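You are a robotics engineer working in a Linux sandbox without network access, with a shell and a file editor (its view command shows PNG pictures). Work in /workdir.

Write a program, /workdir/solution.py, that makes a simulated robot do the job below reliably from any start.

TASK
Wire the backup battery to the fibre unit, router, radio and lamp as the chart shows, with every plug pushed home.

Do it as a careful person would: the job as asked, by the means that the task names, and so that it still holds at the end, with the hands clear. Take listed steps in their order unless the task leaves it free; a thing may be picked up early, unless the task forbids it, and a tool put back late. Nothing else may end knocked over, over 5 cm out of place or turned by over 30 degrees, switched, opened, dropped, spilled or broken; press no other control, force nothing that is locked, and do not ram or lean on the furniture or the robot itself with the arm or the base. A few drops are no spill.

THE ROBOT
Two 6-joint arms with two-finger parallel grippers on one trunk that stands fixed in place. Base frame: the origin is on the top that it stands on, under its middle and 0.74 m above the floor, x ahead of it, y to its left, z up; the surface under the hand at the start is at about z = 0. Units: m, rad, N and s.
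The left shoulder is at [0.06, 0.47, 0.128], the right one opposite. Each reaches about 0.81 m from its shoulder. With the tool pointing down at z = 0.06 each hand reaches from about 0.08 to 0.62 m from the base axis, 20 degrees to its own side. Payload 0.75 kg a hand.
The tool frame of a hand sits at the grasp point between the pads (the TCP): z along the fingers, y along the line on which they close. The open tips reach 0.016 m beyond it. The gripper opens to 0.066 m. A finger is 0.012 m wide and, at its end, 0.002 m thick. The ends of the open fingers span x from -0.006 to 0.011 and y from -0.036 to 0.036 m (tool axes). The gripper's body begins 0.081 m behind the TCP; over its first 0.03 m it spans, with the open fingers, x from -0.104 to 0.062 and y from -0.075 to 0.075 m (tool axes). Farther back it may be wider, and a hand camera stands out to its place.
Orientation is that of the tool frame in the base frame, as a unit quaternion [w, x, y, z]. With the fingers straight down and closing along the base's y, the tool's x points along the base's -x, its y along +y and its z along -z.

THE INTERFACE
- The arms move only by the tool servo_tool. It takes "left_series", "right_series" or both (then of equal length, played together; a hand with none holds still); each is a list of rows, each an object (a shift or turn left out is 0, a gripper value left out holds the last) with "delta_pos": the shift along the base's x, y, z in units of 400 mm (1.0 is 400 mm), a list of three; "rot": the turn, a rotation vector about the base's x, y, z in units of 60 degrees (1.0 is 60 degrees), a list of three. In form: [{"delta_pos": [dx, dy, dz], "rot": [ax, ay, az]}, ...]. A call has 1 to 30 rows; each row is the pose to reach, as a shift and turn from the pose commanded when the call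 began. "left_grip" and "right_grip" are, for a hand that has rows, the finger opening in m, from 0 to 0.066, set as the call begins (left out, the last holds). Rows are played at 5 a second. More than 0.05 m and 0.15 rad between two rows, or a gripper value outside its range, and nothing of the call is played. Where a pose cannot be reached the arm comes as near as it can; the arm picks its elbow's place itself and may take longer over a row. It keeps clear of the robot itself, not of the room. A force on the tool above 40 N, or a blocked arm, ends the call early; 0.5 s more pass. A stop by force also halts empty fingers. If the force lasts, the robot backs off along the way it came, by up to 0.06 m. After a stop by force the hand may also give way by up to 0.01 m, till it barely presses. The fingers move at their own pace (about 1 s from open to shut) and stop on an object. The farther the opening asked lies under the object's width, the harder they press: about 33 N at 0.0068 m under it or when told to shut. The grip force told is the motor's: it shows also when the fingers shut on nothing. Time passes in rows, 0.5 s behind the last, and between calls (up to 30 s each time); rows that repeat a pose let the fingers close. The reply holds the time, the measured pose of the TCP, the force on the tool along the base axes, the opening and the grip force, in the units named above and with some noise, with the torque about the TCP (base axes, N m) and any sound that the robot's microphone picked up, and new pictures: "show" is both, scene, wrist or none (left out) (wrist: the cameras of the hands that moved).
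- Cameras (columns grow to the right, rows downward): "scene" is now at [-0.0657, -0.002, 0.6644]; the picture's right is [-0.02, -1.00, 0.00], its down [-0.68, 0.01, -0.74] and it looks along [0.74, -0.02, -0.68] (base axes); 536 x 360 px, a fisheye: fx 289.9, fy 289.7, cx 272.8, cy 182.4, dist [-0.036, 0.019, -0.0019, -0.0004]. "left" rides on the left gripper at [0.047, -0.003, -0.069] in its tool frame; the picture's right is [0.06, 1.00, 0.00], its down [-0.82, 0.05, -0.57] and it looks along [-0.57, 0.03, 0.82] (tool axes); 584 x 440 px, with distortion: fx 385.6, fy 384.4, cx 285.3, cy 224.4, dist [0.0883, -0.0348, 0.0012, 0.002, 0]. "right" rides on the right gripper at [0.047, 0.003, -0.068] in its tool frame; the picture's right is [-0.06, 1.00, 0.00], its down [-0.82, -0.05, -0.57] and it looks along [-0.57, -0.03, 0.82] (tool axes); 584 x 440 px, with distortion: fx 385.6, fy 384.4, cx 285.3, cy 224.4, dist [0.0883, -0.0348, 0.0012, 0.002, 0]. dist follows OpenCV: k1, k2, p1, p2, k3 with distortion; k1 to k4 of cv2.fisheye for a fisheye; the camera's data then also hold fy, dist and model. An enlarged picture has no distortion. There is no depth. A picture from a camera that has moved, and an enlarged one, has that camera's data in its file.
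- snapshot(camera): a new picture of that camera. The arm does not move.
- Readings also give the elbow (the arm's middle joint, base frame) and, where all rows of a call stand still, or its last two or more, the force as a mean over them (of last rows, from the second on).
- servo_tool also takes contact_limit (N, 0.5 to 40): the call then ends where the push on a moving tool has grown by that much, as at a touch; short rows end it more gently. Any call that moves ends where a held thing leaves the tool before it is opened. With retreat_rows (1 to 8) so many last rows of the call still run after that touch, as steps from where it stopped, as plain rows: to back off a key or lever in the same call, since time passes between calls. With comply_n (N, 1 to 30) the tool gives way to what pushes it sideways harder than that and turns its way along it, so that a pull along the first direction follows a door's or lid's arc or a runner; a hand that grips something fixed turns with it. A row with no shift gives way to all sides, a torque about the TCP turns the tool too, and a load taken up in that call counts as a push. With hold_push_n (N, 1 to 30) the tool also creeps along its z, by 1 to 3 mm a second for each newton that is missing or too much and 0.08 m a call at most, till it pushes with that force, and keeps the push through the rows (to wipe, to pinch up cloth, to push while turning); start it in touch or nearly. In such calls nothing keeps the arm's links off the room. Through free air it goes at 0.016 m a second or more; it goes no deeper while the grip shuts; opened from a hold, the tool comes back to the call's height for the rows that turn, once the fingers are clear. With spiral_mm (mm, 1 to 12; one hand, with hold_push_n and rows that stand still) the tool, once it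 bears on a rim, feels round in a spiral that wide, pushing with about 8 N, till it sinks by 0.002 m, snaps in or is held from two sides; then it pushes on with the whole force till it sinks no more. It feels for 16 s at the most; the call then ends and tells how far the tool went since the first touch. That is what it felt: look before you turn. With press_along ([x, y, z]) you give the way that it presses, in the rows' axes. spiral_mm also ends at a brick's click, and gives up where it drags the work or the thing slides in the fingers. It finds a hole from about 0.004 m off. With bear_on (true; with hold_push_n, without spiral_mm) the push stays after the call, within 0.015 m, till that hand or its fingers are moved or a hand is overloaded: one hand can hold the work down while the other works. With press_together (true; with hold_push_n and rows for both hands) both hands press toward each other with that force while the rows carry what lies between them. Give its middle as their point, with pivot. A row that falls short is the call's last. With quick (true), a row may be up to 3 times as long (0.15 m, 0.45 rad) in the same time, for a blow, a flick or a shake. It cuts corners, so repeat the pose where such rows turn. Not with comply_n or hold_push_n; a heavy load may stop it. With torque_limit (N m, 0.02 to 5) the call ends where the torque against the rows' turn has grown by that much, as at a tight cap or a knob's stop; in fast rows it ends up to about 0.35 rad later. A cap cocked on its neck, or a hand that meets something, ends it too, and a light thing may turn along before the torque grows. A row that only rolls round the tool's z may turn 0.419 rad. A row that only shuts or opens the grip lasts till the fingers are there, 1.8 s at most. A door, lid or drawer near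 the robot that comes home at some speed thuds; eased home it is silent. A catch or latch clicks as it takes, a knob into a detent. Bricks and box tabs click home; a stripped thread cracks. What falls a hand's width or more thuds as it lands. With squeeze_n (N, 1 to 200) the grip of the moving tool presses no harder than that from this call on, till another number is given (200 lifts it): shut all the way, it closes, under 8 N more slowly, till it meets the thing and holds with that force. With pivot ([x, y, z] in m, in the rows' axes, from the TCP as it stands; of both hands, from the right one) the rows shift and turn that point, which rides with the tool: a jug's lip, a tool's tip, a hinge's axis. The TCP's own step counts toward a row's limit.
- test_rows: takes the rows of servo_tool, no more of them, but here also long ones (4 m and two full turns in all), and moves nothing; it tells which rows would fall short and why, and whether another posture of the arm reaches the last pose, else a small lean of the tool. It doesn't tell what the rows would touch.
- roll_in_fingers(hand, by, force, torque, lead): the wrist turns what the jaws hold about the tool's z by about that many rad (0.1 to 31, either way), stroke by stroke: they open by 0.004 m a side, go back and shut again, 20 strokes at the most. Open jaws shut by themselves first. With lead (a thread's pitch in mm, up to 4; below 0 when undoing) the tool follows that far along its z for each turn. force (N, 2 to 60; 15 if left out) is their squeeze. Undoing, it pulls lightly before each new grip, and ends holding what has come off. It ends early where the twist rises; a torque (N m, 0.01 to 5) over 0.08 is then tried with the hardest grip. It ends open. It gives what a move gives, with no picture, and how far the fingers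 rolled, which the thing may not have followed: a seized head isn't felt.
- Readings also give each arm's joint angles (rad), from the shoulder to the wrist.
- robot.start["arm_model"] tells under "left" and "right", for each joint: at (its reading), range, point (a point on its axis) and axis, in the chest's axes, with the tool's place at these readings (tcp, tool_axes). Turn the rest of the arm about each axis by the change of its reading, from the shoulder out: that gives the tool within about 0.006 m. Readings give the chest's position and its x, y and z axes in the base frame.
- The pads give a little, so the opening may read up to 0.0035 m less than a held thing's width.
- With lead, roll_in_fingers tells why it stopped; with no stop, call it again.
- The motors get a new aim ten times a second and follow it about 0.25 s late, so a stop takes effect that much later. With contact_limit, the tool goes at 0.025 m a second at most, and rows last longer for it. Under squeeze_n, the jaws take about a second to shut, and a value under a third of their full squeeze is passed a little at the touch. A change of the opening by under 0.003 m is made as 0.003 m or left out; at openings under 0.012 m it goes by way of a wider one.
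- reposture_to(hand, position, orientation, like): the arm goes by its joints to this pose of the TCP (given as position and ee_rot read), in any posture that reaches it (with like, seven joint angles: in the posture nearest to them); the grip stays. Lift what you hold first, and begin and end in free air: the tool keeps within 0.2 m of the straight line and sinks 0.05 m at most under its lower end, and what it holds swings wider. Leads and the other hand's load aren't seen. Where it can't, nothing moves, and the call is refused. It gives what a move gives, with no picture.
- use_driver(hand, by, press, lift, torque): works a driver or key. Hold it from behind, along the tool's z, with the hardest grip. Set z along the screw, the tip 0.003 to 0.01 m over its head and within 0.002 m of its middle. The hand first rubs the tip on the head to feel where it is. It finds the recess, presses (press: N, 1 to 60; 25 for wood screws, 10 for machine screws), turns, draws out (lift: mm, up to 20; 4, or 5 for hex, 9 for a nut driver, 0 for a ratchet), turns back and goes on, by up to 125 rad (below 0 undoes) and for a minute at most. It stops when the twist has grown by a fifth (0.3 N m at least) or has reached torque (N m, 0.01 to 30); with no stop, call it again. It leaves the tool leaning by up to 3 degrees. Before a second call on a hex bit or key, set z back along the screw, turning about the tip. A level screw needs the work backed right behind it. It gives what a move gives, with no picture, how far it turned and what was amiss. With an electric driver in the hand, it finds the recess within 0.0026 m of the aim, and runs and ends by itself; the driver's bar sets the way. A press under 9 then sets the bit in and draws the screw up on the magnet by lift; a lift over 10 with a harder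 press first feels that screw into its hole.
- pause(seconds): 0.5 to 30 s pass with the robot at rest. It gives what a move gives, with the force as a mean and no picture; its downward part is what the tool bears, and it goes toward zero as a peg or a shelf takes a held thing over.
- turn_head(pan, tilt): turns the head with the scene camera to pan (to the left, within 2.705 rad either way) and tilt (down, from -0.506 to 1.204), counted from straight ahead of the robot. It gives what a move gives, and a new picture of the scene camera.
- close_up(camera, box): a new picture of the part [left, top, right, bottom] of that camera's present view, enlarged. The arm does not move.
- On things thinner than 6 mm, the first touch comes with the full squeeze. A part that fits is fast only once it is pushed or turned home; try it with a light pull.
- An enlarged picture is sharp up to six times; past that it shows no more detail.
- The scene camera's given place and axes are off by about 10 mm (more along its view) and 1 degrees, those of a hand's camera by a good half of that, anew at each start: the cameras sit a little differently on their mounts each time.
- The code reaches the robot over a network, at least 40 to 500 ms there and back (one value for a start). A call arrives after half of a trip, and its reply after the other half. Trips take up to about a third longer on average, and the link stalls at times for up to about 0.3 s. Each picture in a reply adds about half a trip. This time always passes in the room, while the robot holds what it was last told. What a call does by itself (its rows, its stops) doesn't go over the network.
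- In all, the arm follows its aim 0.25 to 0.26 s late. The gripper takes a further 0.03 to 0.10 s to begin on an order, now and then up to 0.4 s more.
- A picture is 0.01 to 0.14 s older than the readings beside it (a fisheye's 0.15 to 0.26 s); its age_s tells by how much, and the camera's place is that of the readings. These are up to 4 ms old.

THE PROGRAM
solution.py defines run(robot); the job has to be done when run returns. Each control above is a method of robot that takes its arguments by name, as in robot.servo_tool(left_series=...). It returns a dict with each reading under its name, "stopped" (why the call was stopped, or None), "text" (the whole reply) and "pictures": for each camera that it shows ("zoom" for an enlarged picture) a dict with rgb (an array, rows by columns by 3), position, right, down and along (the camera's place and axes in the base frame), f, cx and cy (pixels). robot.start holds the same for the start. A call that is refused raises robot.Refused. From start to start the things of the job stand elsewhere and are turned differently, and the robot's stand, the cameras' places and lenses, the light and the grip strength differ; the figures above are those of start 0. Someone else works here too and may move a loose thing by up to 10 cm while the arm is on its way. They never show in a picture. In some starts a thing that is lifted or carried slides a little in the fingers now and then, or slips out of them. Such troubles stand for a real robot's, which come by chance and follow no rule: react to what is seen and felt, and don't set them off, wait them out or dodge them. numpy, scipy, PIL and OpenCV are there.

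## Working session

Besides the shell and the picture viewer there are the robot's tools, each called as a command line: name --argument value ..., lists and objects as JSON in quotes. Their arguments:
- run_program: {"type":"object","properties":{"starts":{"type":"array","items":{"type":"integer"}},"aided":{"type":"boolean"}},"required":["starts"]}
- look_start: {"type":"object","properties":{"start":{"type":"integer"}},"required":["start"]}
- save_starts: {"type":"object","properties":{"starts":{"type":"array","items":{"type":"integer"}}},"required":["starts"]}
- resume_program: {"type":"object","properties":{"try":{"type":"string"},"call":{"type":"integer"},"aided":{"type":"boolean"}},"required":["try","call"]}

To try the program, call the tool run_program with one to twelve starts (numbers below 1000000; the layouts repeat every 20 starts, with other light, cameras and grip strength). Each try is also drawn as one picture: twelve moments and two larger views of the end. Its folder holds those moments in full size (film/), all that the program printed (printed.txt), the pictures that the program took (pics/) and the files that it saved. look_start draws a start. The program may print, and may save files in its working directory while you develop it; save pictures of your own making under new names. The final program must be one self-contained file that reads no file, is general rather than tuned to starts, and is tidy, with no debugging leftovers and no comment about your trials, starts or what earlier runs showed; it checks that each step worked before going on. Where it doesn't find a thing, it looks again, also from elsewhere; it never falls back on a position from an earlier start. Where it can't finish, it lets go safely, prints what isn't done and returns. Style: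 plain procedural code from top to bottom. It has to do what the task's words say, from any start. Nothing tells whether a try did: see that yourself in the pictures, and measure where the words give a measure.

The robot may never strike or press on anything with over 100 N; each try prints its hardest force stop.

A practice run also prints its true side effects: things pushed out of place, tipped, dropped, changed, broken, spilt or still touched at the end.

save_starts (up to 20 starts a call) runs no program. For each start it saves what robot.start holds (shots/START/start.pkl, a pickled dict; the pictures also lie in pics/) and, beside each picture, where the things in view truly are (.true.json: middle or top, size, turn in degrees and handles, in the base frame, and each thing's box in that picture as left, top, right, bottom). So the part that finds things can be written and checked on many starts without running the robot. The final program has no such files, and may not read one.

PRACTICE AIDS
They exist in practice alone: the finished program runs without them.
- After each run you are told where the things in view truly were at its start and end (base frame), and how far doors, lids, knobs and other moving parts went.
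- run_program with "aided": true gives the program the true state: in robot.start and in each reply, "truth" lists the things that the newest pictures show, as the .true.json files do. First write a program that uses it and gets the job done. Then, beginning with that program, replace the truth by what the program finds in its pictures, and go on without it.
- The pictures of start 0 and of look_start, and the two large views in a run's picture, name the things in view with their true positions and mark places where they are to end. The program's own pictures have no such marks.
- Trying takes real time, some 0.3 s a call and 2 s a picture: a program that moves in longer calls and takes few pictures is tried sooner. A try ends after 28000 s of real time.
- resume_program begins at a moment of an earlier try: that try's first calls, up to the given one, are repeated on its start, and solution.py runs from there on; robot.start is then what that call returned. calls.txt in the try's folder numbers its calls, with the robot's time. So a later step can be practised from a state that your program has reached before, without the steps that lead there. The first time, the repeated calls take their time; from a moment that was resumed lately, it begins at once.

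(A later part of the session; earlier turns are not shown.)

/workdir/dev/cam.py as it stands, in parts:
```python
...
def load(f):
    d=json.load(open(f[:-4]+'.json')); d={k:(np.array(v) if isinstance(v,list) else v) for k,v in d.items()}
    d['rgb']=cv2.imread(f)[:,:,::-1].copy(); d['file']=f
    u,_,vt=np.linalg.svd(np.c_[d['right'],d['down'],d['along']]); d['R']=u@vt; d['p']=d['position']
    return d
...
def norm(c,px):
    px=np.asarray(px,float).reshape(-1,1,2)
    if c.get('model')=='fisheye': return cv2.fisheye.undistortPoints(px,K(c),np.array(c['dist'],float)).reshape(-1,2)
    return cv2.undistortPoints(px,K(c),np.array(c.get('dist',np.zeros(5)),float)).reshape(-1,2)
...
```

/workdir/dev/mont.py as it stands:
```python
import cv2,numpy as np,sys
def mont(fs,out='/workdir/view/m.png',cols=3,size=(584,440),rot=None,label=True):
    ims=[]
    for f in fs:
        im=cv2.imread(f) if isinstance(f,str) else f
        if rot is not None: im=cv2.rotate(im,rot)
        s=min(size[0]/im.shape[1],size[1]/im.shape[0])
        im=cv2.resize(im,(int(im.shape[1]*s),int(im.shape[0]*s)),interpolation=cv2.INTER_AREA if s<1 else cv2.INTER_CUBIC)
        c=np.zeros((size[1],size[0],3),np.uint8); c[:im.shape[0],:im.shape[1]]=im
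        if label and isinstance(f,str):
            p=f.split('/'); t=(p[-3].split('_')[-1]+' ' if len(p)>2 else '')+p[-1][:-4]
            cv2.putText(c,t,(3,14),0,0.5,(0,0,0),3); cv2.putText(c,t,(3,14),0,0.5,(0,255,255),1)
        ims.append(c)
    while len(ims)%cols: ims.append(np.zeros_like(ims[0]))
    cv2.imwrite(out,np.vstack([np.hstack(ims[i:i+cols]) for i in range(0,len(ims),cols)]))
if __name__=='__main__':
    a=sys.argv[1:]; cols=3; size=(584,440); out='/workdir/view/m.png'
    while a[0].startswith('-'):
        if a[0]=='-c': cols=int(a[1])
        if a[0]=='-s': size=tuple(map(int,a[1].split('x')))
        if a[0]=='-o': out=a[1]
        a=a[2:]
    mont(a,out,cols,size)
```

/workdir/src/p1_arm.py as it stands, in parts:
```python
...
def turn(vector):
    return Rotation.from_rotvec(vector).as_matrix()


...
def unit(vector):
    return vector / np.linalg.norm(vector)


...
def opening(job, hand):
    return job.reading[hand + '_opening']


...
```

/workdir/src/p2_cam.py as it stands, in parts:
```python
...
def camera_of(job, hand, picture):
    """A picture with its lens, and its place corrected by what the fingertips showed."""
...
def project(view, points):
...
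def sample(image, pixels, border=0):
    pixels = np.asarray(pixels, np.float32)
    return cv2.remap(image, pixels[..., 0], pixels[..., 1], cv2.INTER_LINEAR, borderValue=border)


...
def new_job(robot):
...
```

View /workdir/view/m.png

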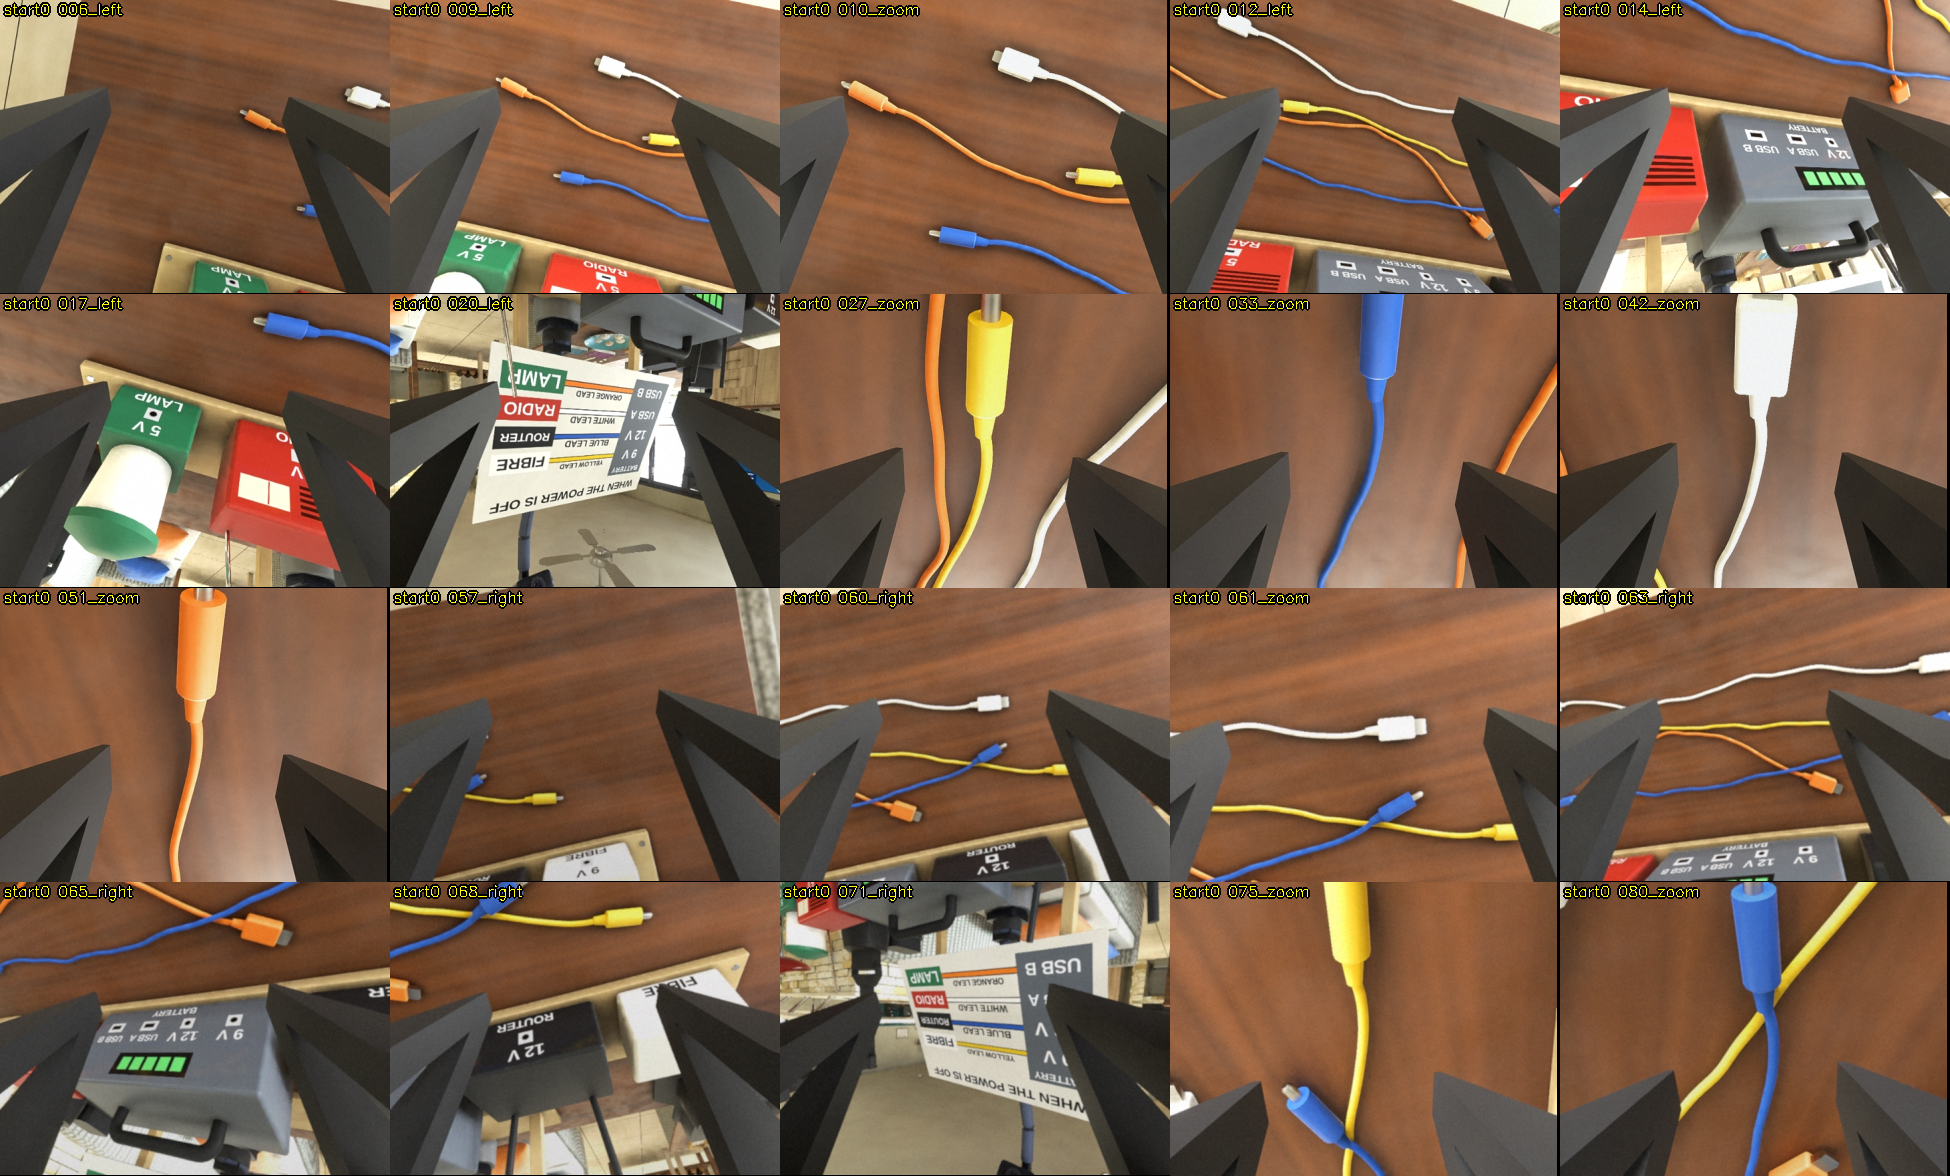

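```bash
cd /workdir; F=""; for s in 0 1 2 3 4 5 6 7 8 9; do F="$F $(ls runs/019_start$s/pics/*_left.png | sed -n 4p)"; done; for s in 2 3 6 7 9; do F="$F $(ls runs/019_start$s/pics/*_right.png | sed -n 4p)"; done; python dev/mont.py -c 5 -s 390x294 $F
```

```text
(no output)
```

View /workdir/view/m.png

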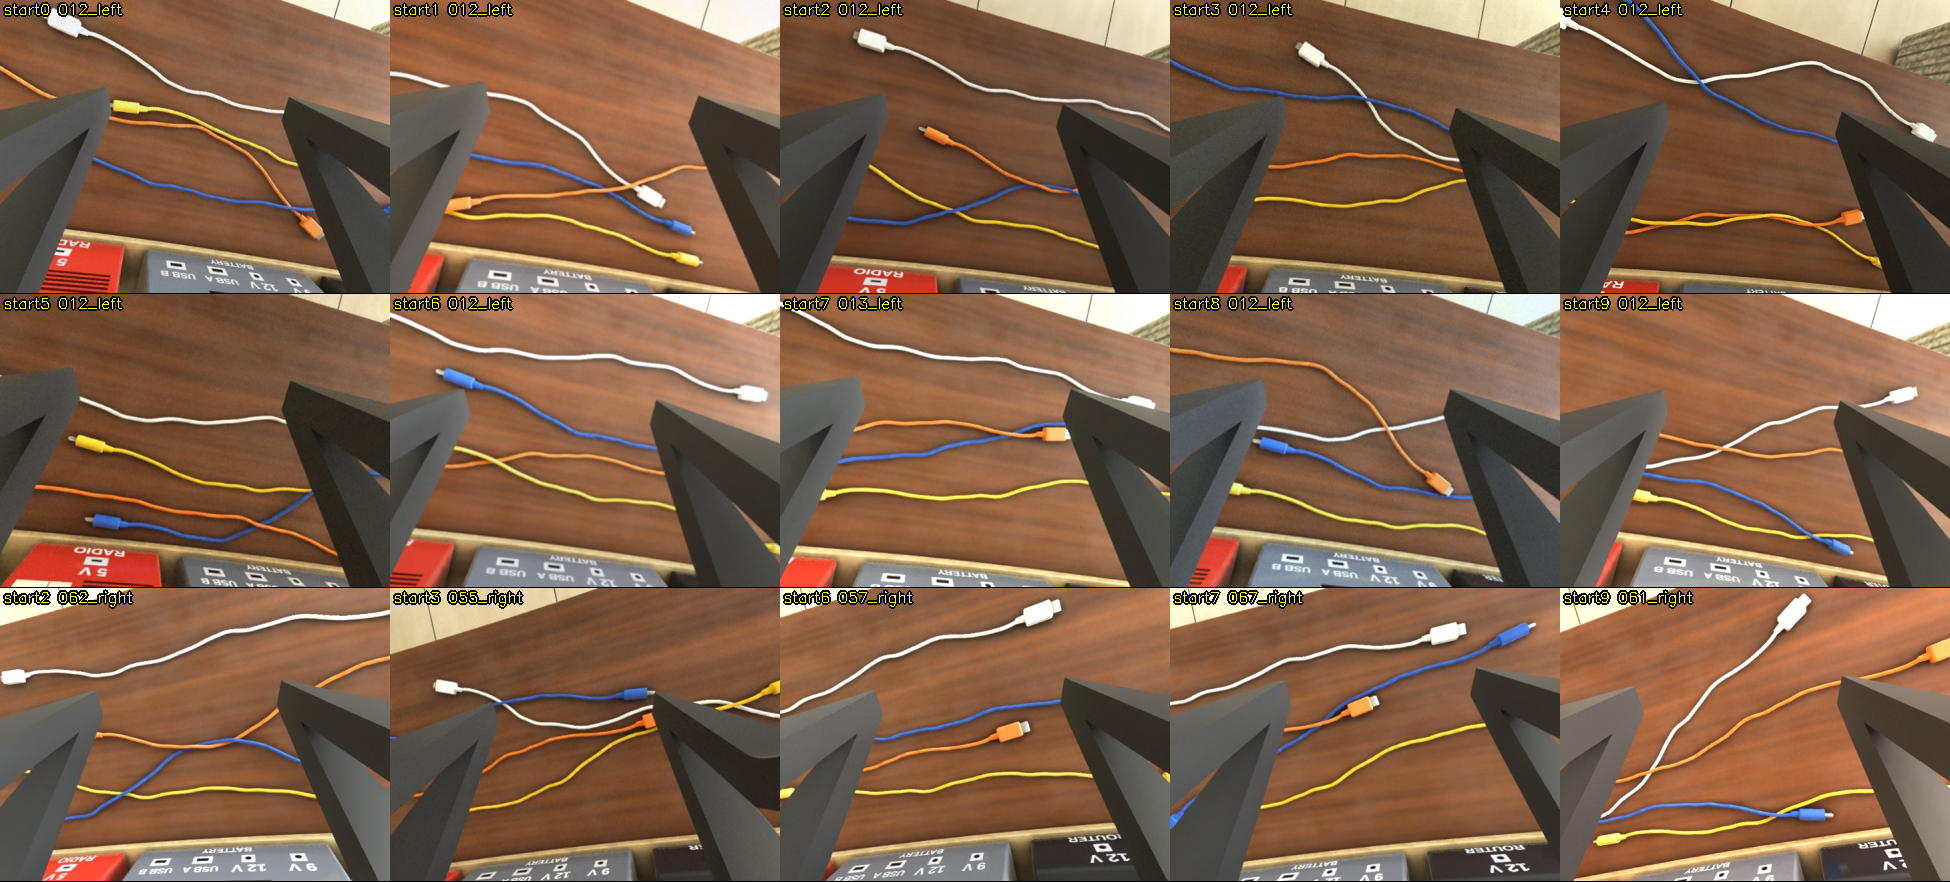

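```bash
cd /workdir; cat > dev/off.py <<'E'
import glob,json,pickle,sys,numpy as np,cv2
exec(''.join(open(f).read() for f in sorted(glob.glob('/workdir/src/p*.py'))))
np.set_printoptions(precision=3,suppress=True,linewidth=200)
sys.path.insert(0,'/workdir/dev')
from mont import mont
def pic(f):
    d=json.load(open(f[:-4]+'.json')); d['rgb']=cv2.imread(f)[:,:,::-1].copy(); return d
def offjob(s):
    class R: start=pickle.load(open(f'/workdir/shots/{s%20}/start.pkl','rb'))
    return new_job(R)
def pics(run):
    hand=None
    for f in sorted(glob.glob(f'/workdir/runs/{run}/pics/*.png')):
        k=f.split('_')[-1][:-4]
        if k in('left','right'): hand=k
        if k!='scene' and '000_' not in f: yield f,hand,k
def show(ims,cols,size=(584,440)): mont([i[:,:,::-1].copy() for i in ims],cols=cols,size=size)
E
python - <<'E'
exec(open('/workdir/dev/off.py').read())
ims=[]
for s,n in ((0,'033'),(0,'080')):
    im=pic(f'runs/019_start{s}/pics/{n}_zoom.png')['rgb']
    im=(255*(im/255.)**0.6).astype(np.uint8)
    ims+=[im[200:440,0:292],im[200:440,292:584]]
im=pic('runs/019_start0/pics/009_left.png')['rgb']; im=(255*(im/255.)**0.6).astype(np.uint8)
ims+=[im[100:440,:292],im[100:440,292:]]
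show(ims,3,(640,526))
E
```

```text
(no output)
```

View /workdir/view/m.png

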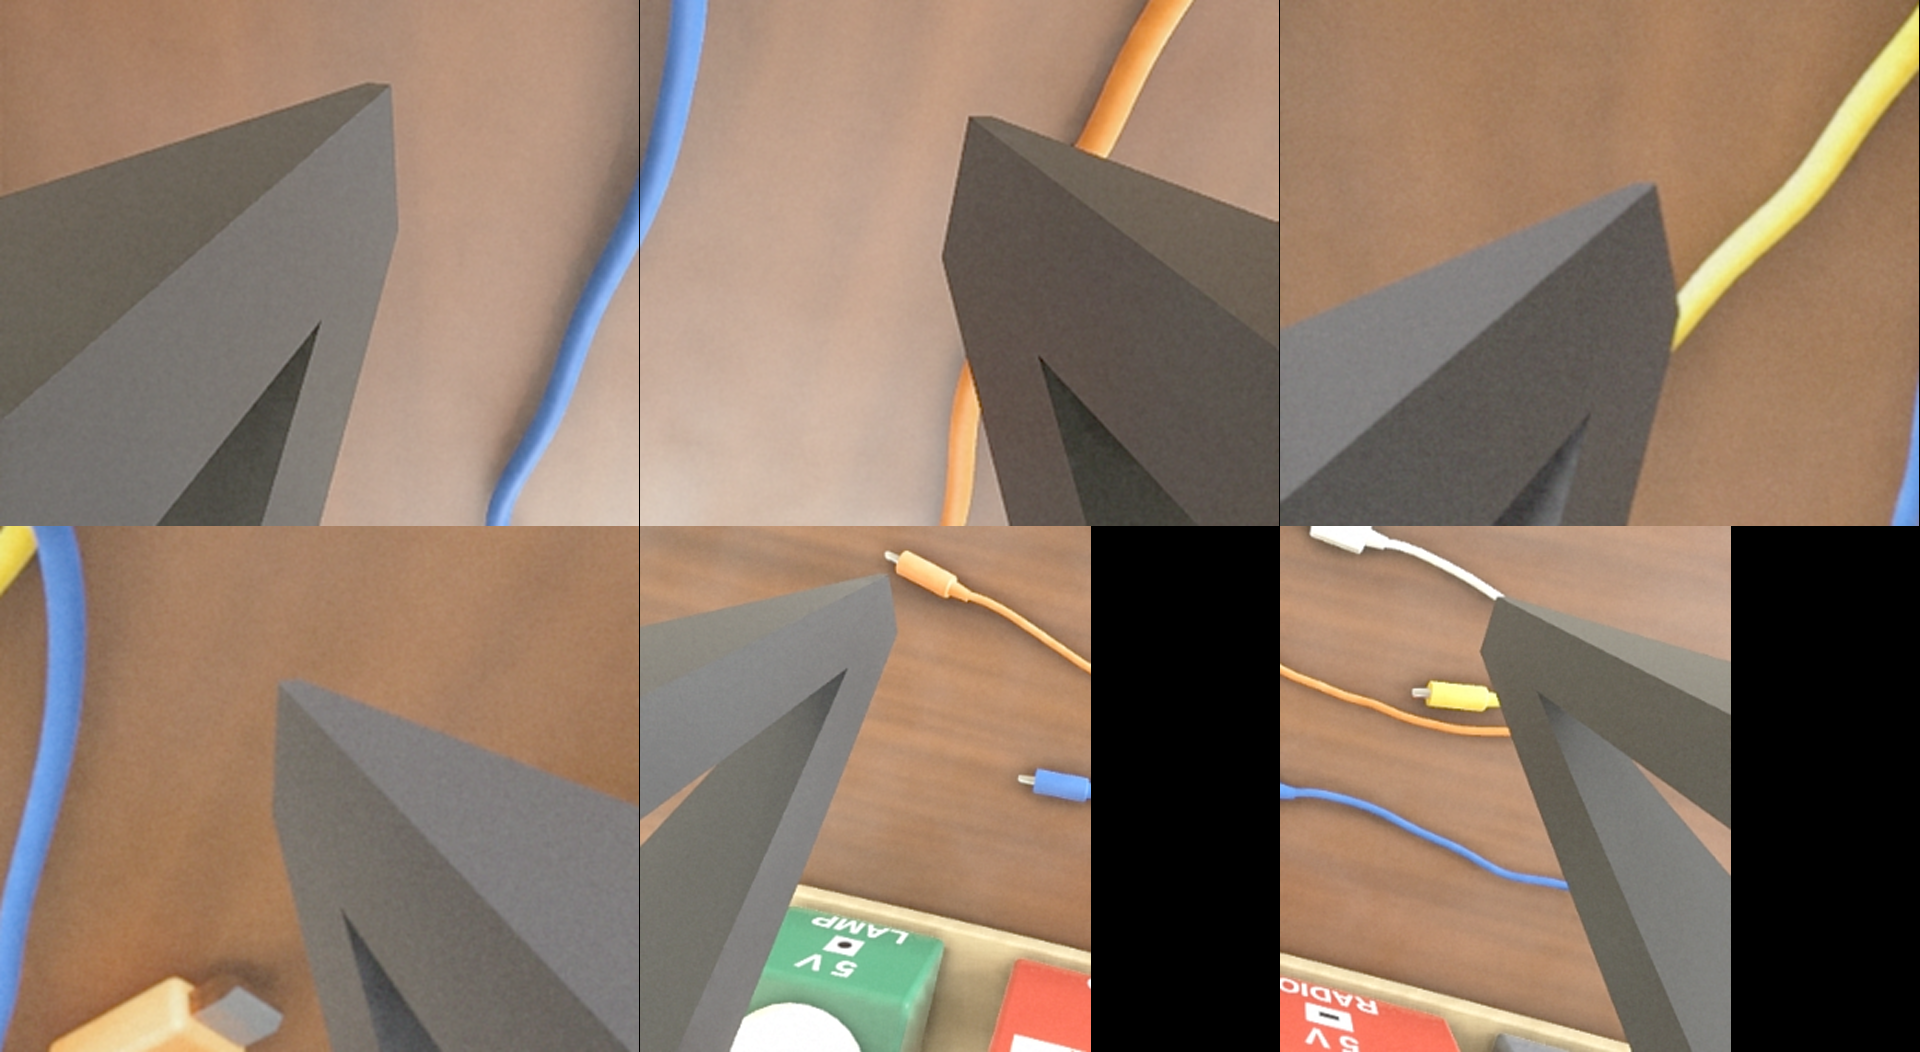

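```bash
cd /workdir; cat > src/p3_fit.py <<'E'
# ---------------------------------------------------------------- fitting shapes to edges

def hull_of(view, corners):
    pixels = project(view, corners).astype(np.float32)
    return pixels, cv2.convexHull(pixels, returnPoints=False)[:, 0]


def outline(view, parts, place, axes, spacing):
    """Points on the outlines of convex parts, and for each the way (in pixels) in which the picture darkens."""
    points, normals, hulls = [], [], []
    for corners, sign, solid in parts:
        corners = place + corners @ axes.T
        pixels, ring = hull_of(view, corners)
        ring = np.r_[ring, ring[0]]
        sides = np.diff(pixels[ring], axis=0)
        lengths = np.linalg.norm(sides, axis=1)
        marks = np.r_[0, np.cumsum(lengths)]
        along = np.arange(spacing / 2, marks[-1], spacing)
        side = np.searchsorted(marks, along) - 1
        share = ((along - marks[side]) / lengths[side])[:, None]
        found = corners[ring[side]] * (1 - share) + corners[ring[side + 1]] * share
        shown = np.ones(len(found), bool)
        for hull in hulls:
            shown &= [cv2.pointPolygonTest(hull, tuple(pixel), True) < -2 for pixel in project(view, found)]
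        points.append(found[shown])
        normals.append((sign * sides[side, ::-1] * [1, -1] / lengths[side, None])[shown])
        if solid:
            hulls.append(pixels[ring[:-1]])
    return np.concatenate(points), np.concatenate(normals)


def usable(view, points, visible):
    pixels = project(view, points)
    inside = np.all((pixels > 3) & (pixels < np.array(view.rgb.shape[1::-1]) - 4), axis=1)
    return inside & visible(points) if visible else inside


def slide_shape(view, shade, parts, place, axes, reach, contrast, depths=(0.0,), visible=None):
    """Try the shape at all shifts across the line of sight; gives the best place and the share of edges met."""
    sight = unit(place - view.place)
    best = (-1.0, place)
    for depth in depths:
        moved = place + depth * sight
        scale = view.focal[0] / ((moved - view.place) @ view.axes[:, 2])
        stride = max(1.5, reach * scale / 22)
        points, normals = outline(view, parts, moved, axes, 9.0)
        shown = visible(points) if visible else np.ones(len(points), bool)
        if shown.sum() < 8:
            continue
        pixels, normals = project(view, points[shown]), normals[shown] * (1 + stride)
        steps = np.arange(-reach * scale, reach * scale + stride, stride)
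        shifts = np.stack(np.meshgrid(steps, steps), -1).reshape(-1, 1, 2)
        drop = sample(shade, shifts + pixels - normals, np.nan) - sample(shade, shifts + pixels + normals, np.nan)
        scores = np.clip(np.nan_to_num(drop) / contrast, -0.3, 1).mean(1)
        if scores.max() > best[0]:
            best = (scores.max(), moved + view.axes[:, :2] @ shifts[scores.argmax(), 0] / scale)
    return best[1], best[0]


def find_edges(shade, pixels, normals, reach):
    """How far along each normal the strongest drop lies, and how strong it is."""
    steps = np.arange(-reach - 1.5, reach + 1.6, 0.5)
    profile = sample(shade, pixels[:, None] + steps[:, None] * normals[:, None])
    drop = profile[:, :-4] - profile[:, 4:]
    peak = (drop * (1 - 0.4 * (steps[2:-2] / reach) ** 2))[:, 1:-1].argmax(1) + 1
    before, at, after = (drop[np.arange(len(drop)), peak + k] for k in (-1, 0, 1))
    fine = np.clip(0.25 * (after - before) / np.maximum(2 * at - before - after, 1e-3), -0.5, 0.5)
    return steps[peak + 2] + fine, at


def fit_shape(view, shade, parts, place, axes, spread, contrast, visible=None, reaches=(10, 7, 4, 3, 2, 2)):
    """Lay the outlines on the picture's edges; spread is how far place and turn may be off, in the shape's axes."""
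    change, share = np.zeros(6), 0.0
    spread = np.array(spread, float)
    moved, turned = place, axes
    for reach in reaches:
        points, normals = outline(view, parts, moved, turned, 3.0)
        shown = usable(view, points, visible)
        if shown.sum() < 20:
            return SimpleNamespace(place=place, axes=axes, share=0.0)
        points, normals = points[shown], normals[shown]
        pixels = project(view, points)
        gaps, strength = find_edges(shade, pixels, normals, reach)
        motions = [np.tile(axis, (len(points), 1)) for axis in axes.T] + [np.cross(axis, points - moved) for axis in axes.T]
        slopes = np.transpose([((project(view, points + 1e-5 * motion) - pixels) * normals).sum(1) / 1e-5
                               for motion in motions])
        trust = np.clip(strength / contrast - 0.3, 0, 1)
        step = np.zeros(6)
        for width in (2.0, 1.0, 0.6, 0.5):
            weights = trust * np.maximum(0, 1 - ((gaps - slopes @ step) / (0.6 + width * reach)) ** 2) ** 2
            step = np.linalg.solve(slopes.T * weights @ slopes + np.diag(spread ** -2),
                                   slopes.T @ (weights * gaps) - change / spread ** 2)
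        change += step
        moved, turned = place + axes @ change[:3], axes @ turn(change[3:])
        share = np.mean((trust > 0.1) & (np.abs(gaps - slopes @ step) < 1.5))
    return SimpleNamespace(place=moved, axes=turned, share=share)


def shade_of(view, mix):
    return cv2.GaussianBlur(view.rgb.astype(np.float32) @ np.array(mix, np.float32), (0, 0), 1.0)


# ---------------------------------------------------------------- the fingers

FINGER_END = 0.016
FINGER = np.array([[-0.006, 0, 0], [0.006, 0, 0], [-0.006, 0.0018, 0], [0.006, 0.0018, 0],
                   [-0.0125, 0, -0.04], [0.025, 0, -0.04], [-0.0125, 0.016, -0.04], [0.025, 0.016, -0.04]])


def fingers(width):
    """The two fingers, from the point midway between their ends."""
    return [(FINGER + Y * width / 2) * [1, side, 1] for side in (1, -1)]


def calibrate_camera(job, hand, view):
    """Find the open fingertips against the table, and from them where the camera sits on the hand."""
    place, axes = view.tool
    ends = place + axes[:, 2] * FINGER_END
    parts = [(corners, 1, False) for corners in fingers(opening(job, hand))]
    shade = shade_of(view, (-1, 0, 1))

    def near_ends(points):
        return (points - ends) @ axes[:, 2] > -0.028

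    guess, _ = slide_shape(view, shade, parts, ends, axes, 0.018, 30, np.arange(-0.016, 0.017, 0.002), near_ends)
    shift = guess - ends
    ends = guess
    fit = fit_shape(view, shade, parts, ends, axes, [0.003] * 3 + [0.002] * 3, 12, near_ends)
    if fit.share > 0.6:
        job.mount[hand].error = job.mount[hand].error - axes.T @ (shift + fit.place - guess)
    return fit.share > 0.6


E
cat >> dev/off.py <<'E'
def draw(im,view,parts,place,axes,col=(0,255,0),visible=None,k=1):
    pts,n=outline(view,parts,place,axes,4.0)
    if visible: pts=pts[visible(pts)]
    for u in project(view,pts): cv2.circle(im,tuple((np.round(((u+0.5)*k-0.5)*16)).astype(int)),12,col,-1,cv2.LINE_AA,4)
    return im
E
cat > dev/t1.py <<'E'
exec(open('/workdir/dev/off.py').read())
from scipy.optimize import least_squares
D=[]
for s in range(10):
    job=offjob(s); seen=set()
    for f,hand,k in pics(f'019_start{s}'):
        if k=='zoom' and hand not in seen:
            seen.add(hand); D.append((s,hand,camera_of(job,hand,pic(f)),job))
def shape(p): return np.array([[-0.006,0,0],[p[0],0,0],[-0.006,p[1],0],[p[0],p[1],0],[p[2],0,-0.04],[p[3],0,-0.04],[p[2],p[4],-0.04],[p[3],p[4],-0.04]])
ims=[]
for s,hand,v,job in D:
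    ok=calibrate_camera(job,hand,v); e=job.mount[hand].error; print(s,hand,ok,e*1000)
    place,axes=v.tool
    ims.append(draw(v.rgb.copy(),v,[(c,1,False) for c in fingers(0.066)],place+axes@(Z*0.016-e),axes))
show(ims[:6],3)
E
python dev/t1.py
```

```text
0 left True [-5.838 -2.013 -6.118]
0 right False [0. 0. 0.]
1 left True [-11.504  -2.181   6.674]
2 left False [0. 0. 0.]
2 right False [0. 0. 0.]
3 left False [0. 0. 0.]
3 right False [0. 0. 0.]
4 left True [ 0.213 -0.888 -4.94 ]
5 left True [-14.569   3.04    6.386]
6 left True [-5.564  7.132 -0.383]
6 right True [-5.396  0.168 -0.099]
7 left True [-11.913   2.285   6.655]
7 right True [-7.914 -6.714 -1.885]
8 left False [0. 0. 0.]
9 left False [0. 0. 0.]
9 right True [-9.492  3.92   6.07 ]
```

View /workdir/view/m.png

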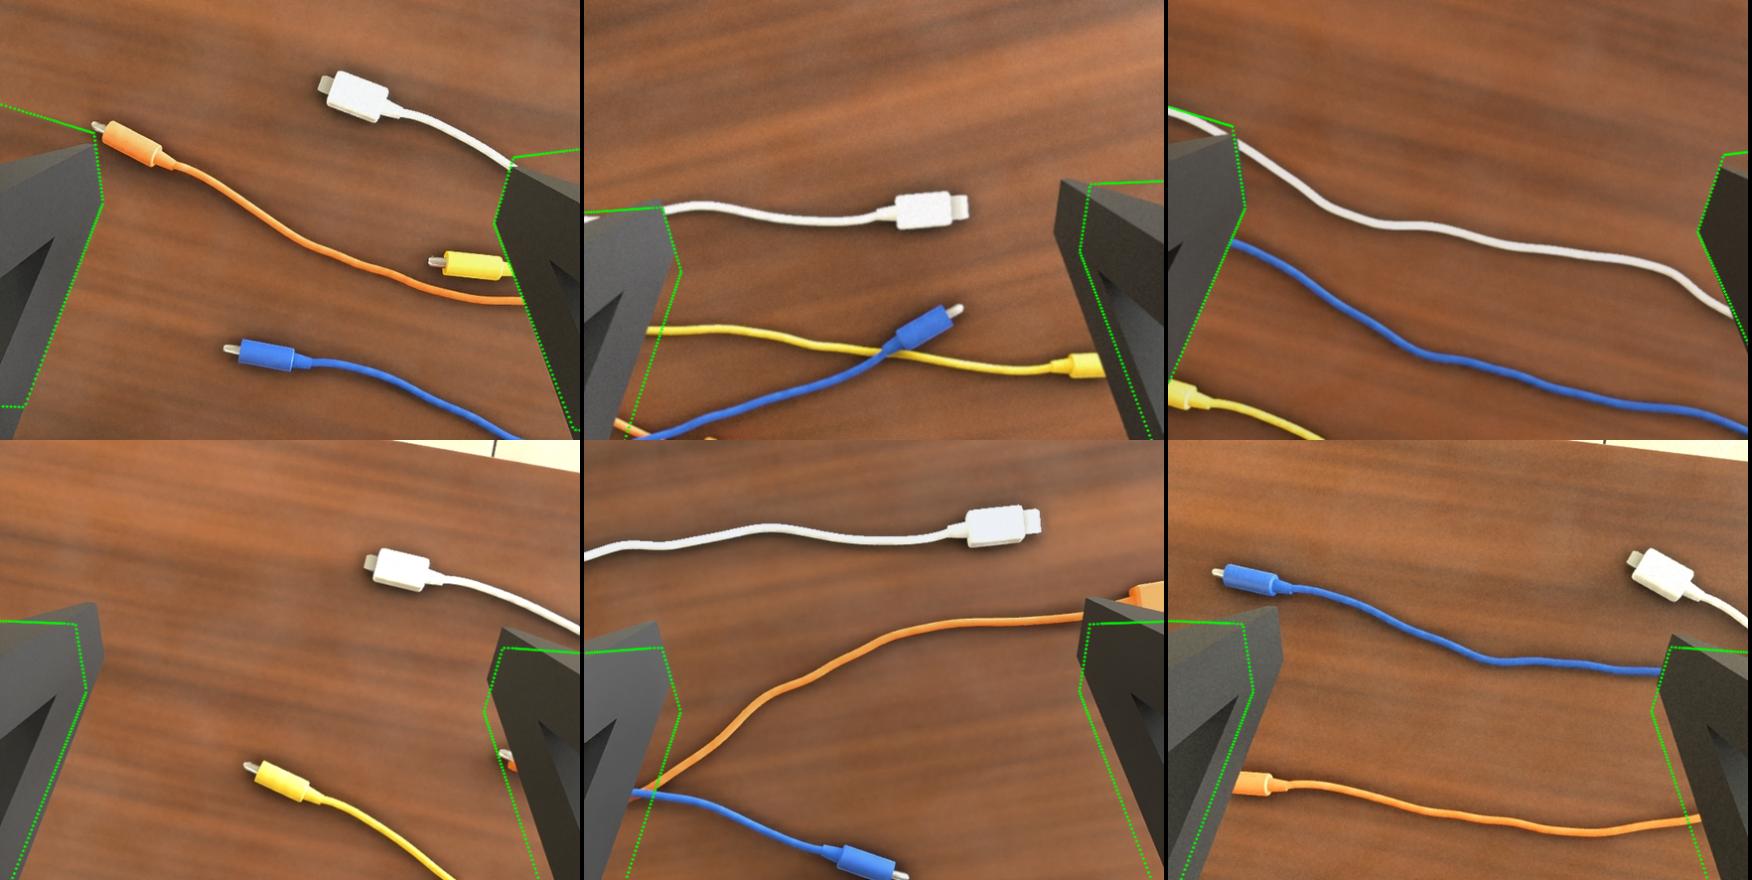

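```bash
cd /workdir; ls; ls src dev runs | head -120; wc -l src/*; cat src/p0_head.py src/p1_arm.py
```

```text
dev
pics
runs
shots
solution.py
src
start0
view
dev:
a1.py
a2.py
a3.py
a4.py
a5.py
a6.py
a7.py
a8.py
b.sh
ba.pkl
ba.py
cam.py
d1.py
e1.py
e2.py
e3.py
e4.py
e5.py
e6.py
e7.py
e8.py
e9.py
kin.py
kin2.py
look.py
mk.sh
mont.py
off.py
plot.py
t1.py
xj.py
xlib.py
xvis.py

runs:
002_start1
003_start0
004_start0
004_start1
004_start2
005_start0
006_start0
007_start0
008_start0
009_start0
010_start0
011_start0
012_start0
013_start0
014_start0
015_start0
016_start0
017_start0
017_start3
017_start5
018_start0
019_start0
019_start1
019_start2
019_start3
019_start4
019_start5
019_start6
019_start7
019_start8
019_start9

src:
p0_head.py
p1_arm.py
p2_cam.py
p3_fit.py
   16 src/p0_head.py
  172 src/p1_arm.py
   75 src/p2_cam.py
  133 src/p3_fit.py
  396 total
"""Wire the backup battery to the four devices as the chart shows."""
from types import SimpleNamespace

import cv2
import numpy as np
from scipy.spatial.transform import Rotation

HANDS = ('left', 'right')
SIDE = {'left': 1, 'right': -1}
X, Y, Z = np.eye(3)


class Setback(Exception):
    """A step did not work; the job takes a new look and tries again."""


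# ---------------------------------------------------------------- the arms

SHOULDER = np.array([0.06, 0.47, 0.128])
UPPER_ARM = np.array([0.05955, 0.0, 0.3])
FOREARM = 0.3
WRIST_TO_TCP = 0.1993
REACH = 0.599
JOINT_RANGE = np.array([[-3.054, -1.815, 0.035, -3.054, -1.832, -3.054],
                        [3.054, 1.221, 3.106, 3.054, 2.199, 3.054]])
TOOL_ON_WRIST = np.array([[0.0, 0, 1], [0, 1, 0], [-1, 0, 0]])
# A joint rests short of its aim by its sag, and by its friction on the side it came from (rad).
SAG = np.array([0.0, -0.019, -0.007, 0.001, 0.0, 0.0])
FRICTION = np.array([0.002, 0.015, 0.007, 0.003, 0.003, 0.002])
STIFFNESS = np.array([70.0, 130.0, 100.0, 60.0, 55.0, 30.0])


def turn(vector):
    return Rotation.from_rotvec(vector).as_matrix()


def turn_vector(matrix):
    return Rotation.from_matrix(matrix).as_rotvec()


def unit(vector):
    return vector / np.linalg.norm(vector)


def heading(degrees):
    return np.array([np.cos(np.radians(degrees)), np.sin(np.radians(degrees)), 0.0])


def wrap(degrees):
    return (degrees + 180) % 360 - 180


def hand_axes(yaw, pitch=0.0, roll=0.0):
    """Fingers down, camera side towards yaw, the wrist leant that way by pitch; roll is about the level x."""
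    return Rotation.from_euler('ZXY', [yaw, roll, pitch], degrees=True).as_matrix() * [1, -1, -1]


def forward(hand, joints):
    """Place and axes of the tool, and its Jacobian."""
    side = SIDE[hand]
    pivots = np.array([[0, 0, -side], Y, Y, [-side, 0, 0], Y, [-side, 0, 0]], float)
    links = [SHOULDER * [1, side, 1], 0 * X, UPPER_ARM, FOREARM * X, 0 * X, 0 * X]
    place, axes, points, lines = np.zeros(3), np.eye(3), [], []
    for pivot, link, angle in zip(pivots, links, joints - [0, 0, np.pi / 2, 0, 0, 0]):
        place = place + axes @ link
        points.append(place)
        lines.append(axes @ pivot)
        axes = axes @ turn(pivot * angle)
    place = place + axes[:, 0] * WRIST_TO_TCP
    return place, axes @ TOOL_ON_WRIST, np.vstack([np.cross(lines, place - points).T, np.transpose(lines)])


def wrist_offset(hand, place, axes):
    return place - axes[:, 2] * WRIST_TO_TCP - SHOULDER * [1, SIDE[hand], 1]


def inverse(hand, place, axes):
    side = SIDE[hand]
    wrist = wrist_offset(hand, place, axes)
    upper, bend = np.linalg.norm(UPPER_ARM), np.arctan2(UPPER_ARM[0], UPPER_ARM[2])
    span = min(np.linalg.norm(wrist), upper + FOREARM - 1e-4)
    bearing = np.arctan2(wrist[1], wrist[0])
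    rise = np.arctan2(wrist[2], np.hypot(wrist[0], wrist[1]))
    shoulder = np.pi / 2 - rise - bend - np.arccos((upper ** 2 + span ** 2 - FOREARM ** 2) / (2 * upper * span))
    elbow = np.pi + bend - np.arccos((upper ** 2 + FOREARM ** 2 - span ** 2) / (2 * upper * FOREARM))
    rest = turn(Y * (np.pi / 2 - shoulder - elbow)) @ turn(-Z * bearing) @ axes @ TOOL_ON_WRIST.T
    return np.array([-side * bearing, shoulder, elbow, -side * np.arctan2(rest[1, 0], -rest[2, 0]),
                     np.arccos(np.clip(rest[0, 0], -1, 1)), -side * np.arctan2(rest[0, 1], rest[0, 2])])


def reachable(hand, place, axes, slack=0.0, joint_slack=0.04):
    if np.linalg.norm(wrist_offset(hand, place, axes)) > REACH - slack:
        return False
    joints = inverse(hand, place, axes)
    return bool(np.all(joints > JOINT_RANGE[0] + joint_slack) and np.all(joints < JOINT_RANGE[1] - joint_slack))


def lean_to_reach(hand, place, axes):
    """The axes, leant towards the shoulder as far as it takes to reach the place."""
    for _ in range(120):
        wrist = wrist_offset(hand, place, axes)
        if np.linalg.norm(wrist) <= REACH:
            break
        axes = turn(0.005 * unit(np.cross(axes[:, 2], wrist))) @ axes
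    return axes


def tool_pose(job, hand):
    w, x, y, z = job.reading[hand + '_ee_rot']
    return np.array(job.reading[hand + '_position']), Rotation.from_quat([x, y, z, w]).as_matrix()


def joints_now(job, hand):
    return inverse(hand, *tool_pose(job, hand))


def opening(job, hand):
    return job.reading[hand + '_opening']


def take_command(job, hand, place, axes):
    """Go to a pose by the joints, after which the commanded pose is known exactly."""
    x, y, z, w = Rotation.from_matrix(axes).as_quat()
    joints = inverse(hand, place, axes)
    job.reading = job.robot.reposture_to(hand=hand, position=place.tolist(), orientation=[w, x, y, z],
                                         like=np.insert(joints, 2, 0.0).tolist())
    job.aim[hand] = joints


def play(job, hand, aims, grip=None):
    """Command these joint angles one after the other, in rows short enough for the servo."""
    path = [job.aim[hand]]
    for aim in np.clip(aims, JOINT_RANGE[0] + 0.005, JOINT_RANGE[1] - 0.005):
        (place, axes, _), (last_place, last_axes, _) = forward(hand, aim), forward(hand, path[-1])
        length = max(np.linalg.norm(place - last_place) / 0.04, np.linalg.norm(turn_vector(axes @ last_axes.T)) / 0.13)
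        path += list(np.linspace(path[-1], aim, int(length) + 2)[1:])
    for first in range(1, len(path), 22):
        start, start_axes, _ = forward(hand, job.aim[hand])
        rows = []
        for aim in path[first:first + 22]:
            place, axes, _ = forward(hand, aim)
            rows.append({'delta_pos': ((place - start) / 0.4).tolist(),
                         'rot': (turn_vector(axes @ start_axes.T) / (np.pi / 3)).tolist()})
        order = {hand + '_series': rows}
        if grip is not None and first == 1:
            order[hand + '_grip'] = float(grip)
        job.reading = job.robot.servo_tool(**order)
        job.aim[hand] = aim
        job.clicked = job.clicked or 'click' in job.reading['text']
        if job.reading['stopped']:
            job.aim[hand] = joints_now(job, hand)
            raise Setback('the %s arm stopped: %s' % (hand, job.reading['stopped']))


def move(job, hand, *poses, pace=0.03, grip=None):
    """Take the tool along straight lines through the poses, making up for sag and friction."""
    last = joints_now(job, hand)
    aims = []
    for place, axes in poses:
        begin, end = last, inverse(hand, place, lean_to_reach(hand, place, axes))
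        start = forward(hand, begin)[0]
        count = int(max(np.linalg.norm(place - start) / pace, np.abs(end - begin)[3:].max() / 0.12)) + 1
        for share in np.arange(1, count + 1) / count:
            blend = begin + share * (end - begin)
            between = start + share * (place - start)
            joints = inverse(hand, between, lean_to_reach(hand, between, forward(hand, blend)[1]))
            if np.abs(joints - blend).max() > 1.0:
                joints = blend
            job.way[hand] = np.where(np.abs(joints - last) > 0.001, np.sign(joints - last), job.way[hand])
            aims.append(joints + SAG + FRICTION * job.way[hand] + job.trim[hand])
            last = joints
    play(job, hand, aims + aims[-1:], grip)
    return last - joints_now(job, hand)


def settle(job, hand, place, axes, tolerance=0.001, tries=4, grip=None):
    """Move to a pose in free air, and correct till the readings agree with it."""
    for attempt in range(tries):
        short = move(job, hand, (place, axes), pace=0.012, grip=None if attempt else grip)
        if np.linalg.norm(tool_pose(job, hand)[0] - place) < tolerance:
            break
        job.trim[hand] = np.clip(job.trim[hand] + 0.5 * short, -0.03, 0.03)


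def set_grip(job, hand, width):
    play(job, hand, [job.aim[hand]] * 5, width)
```

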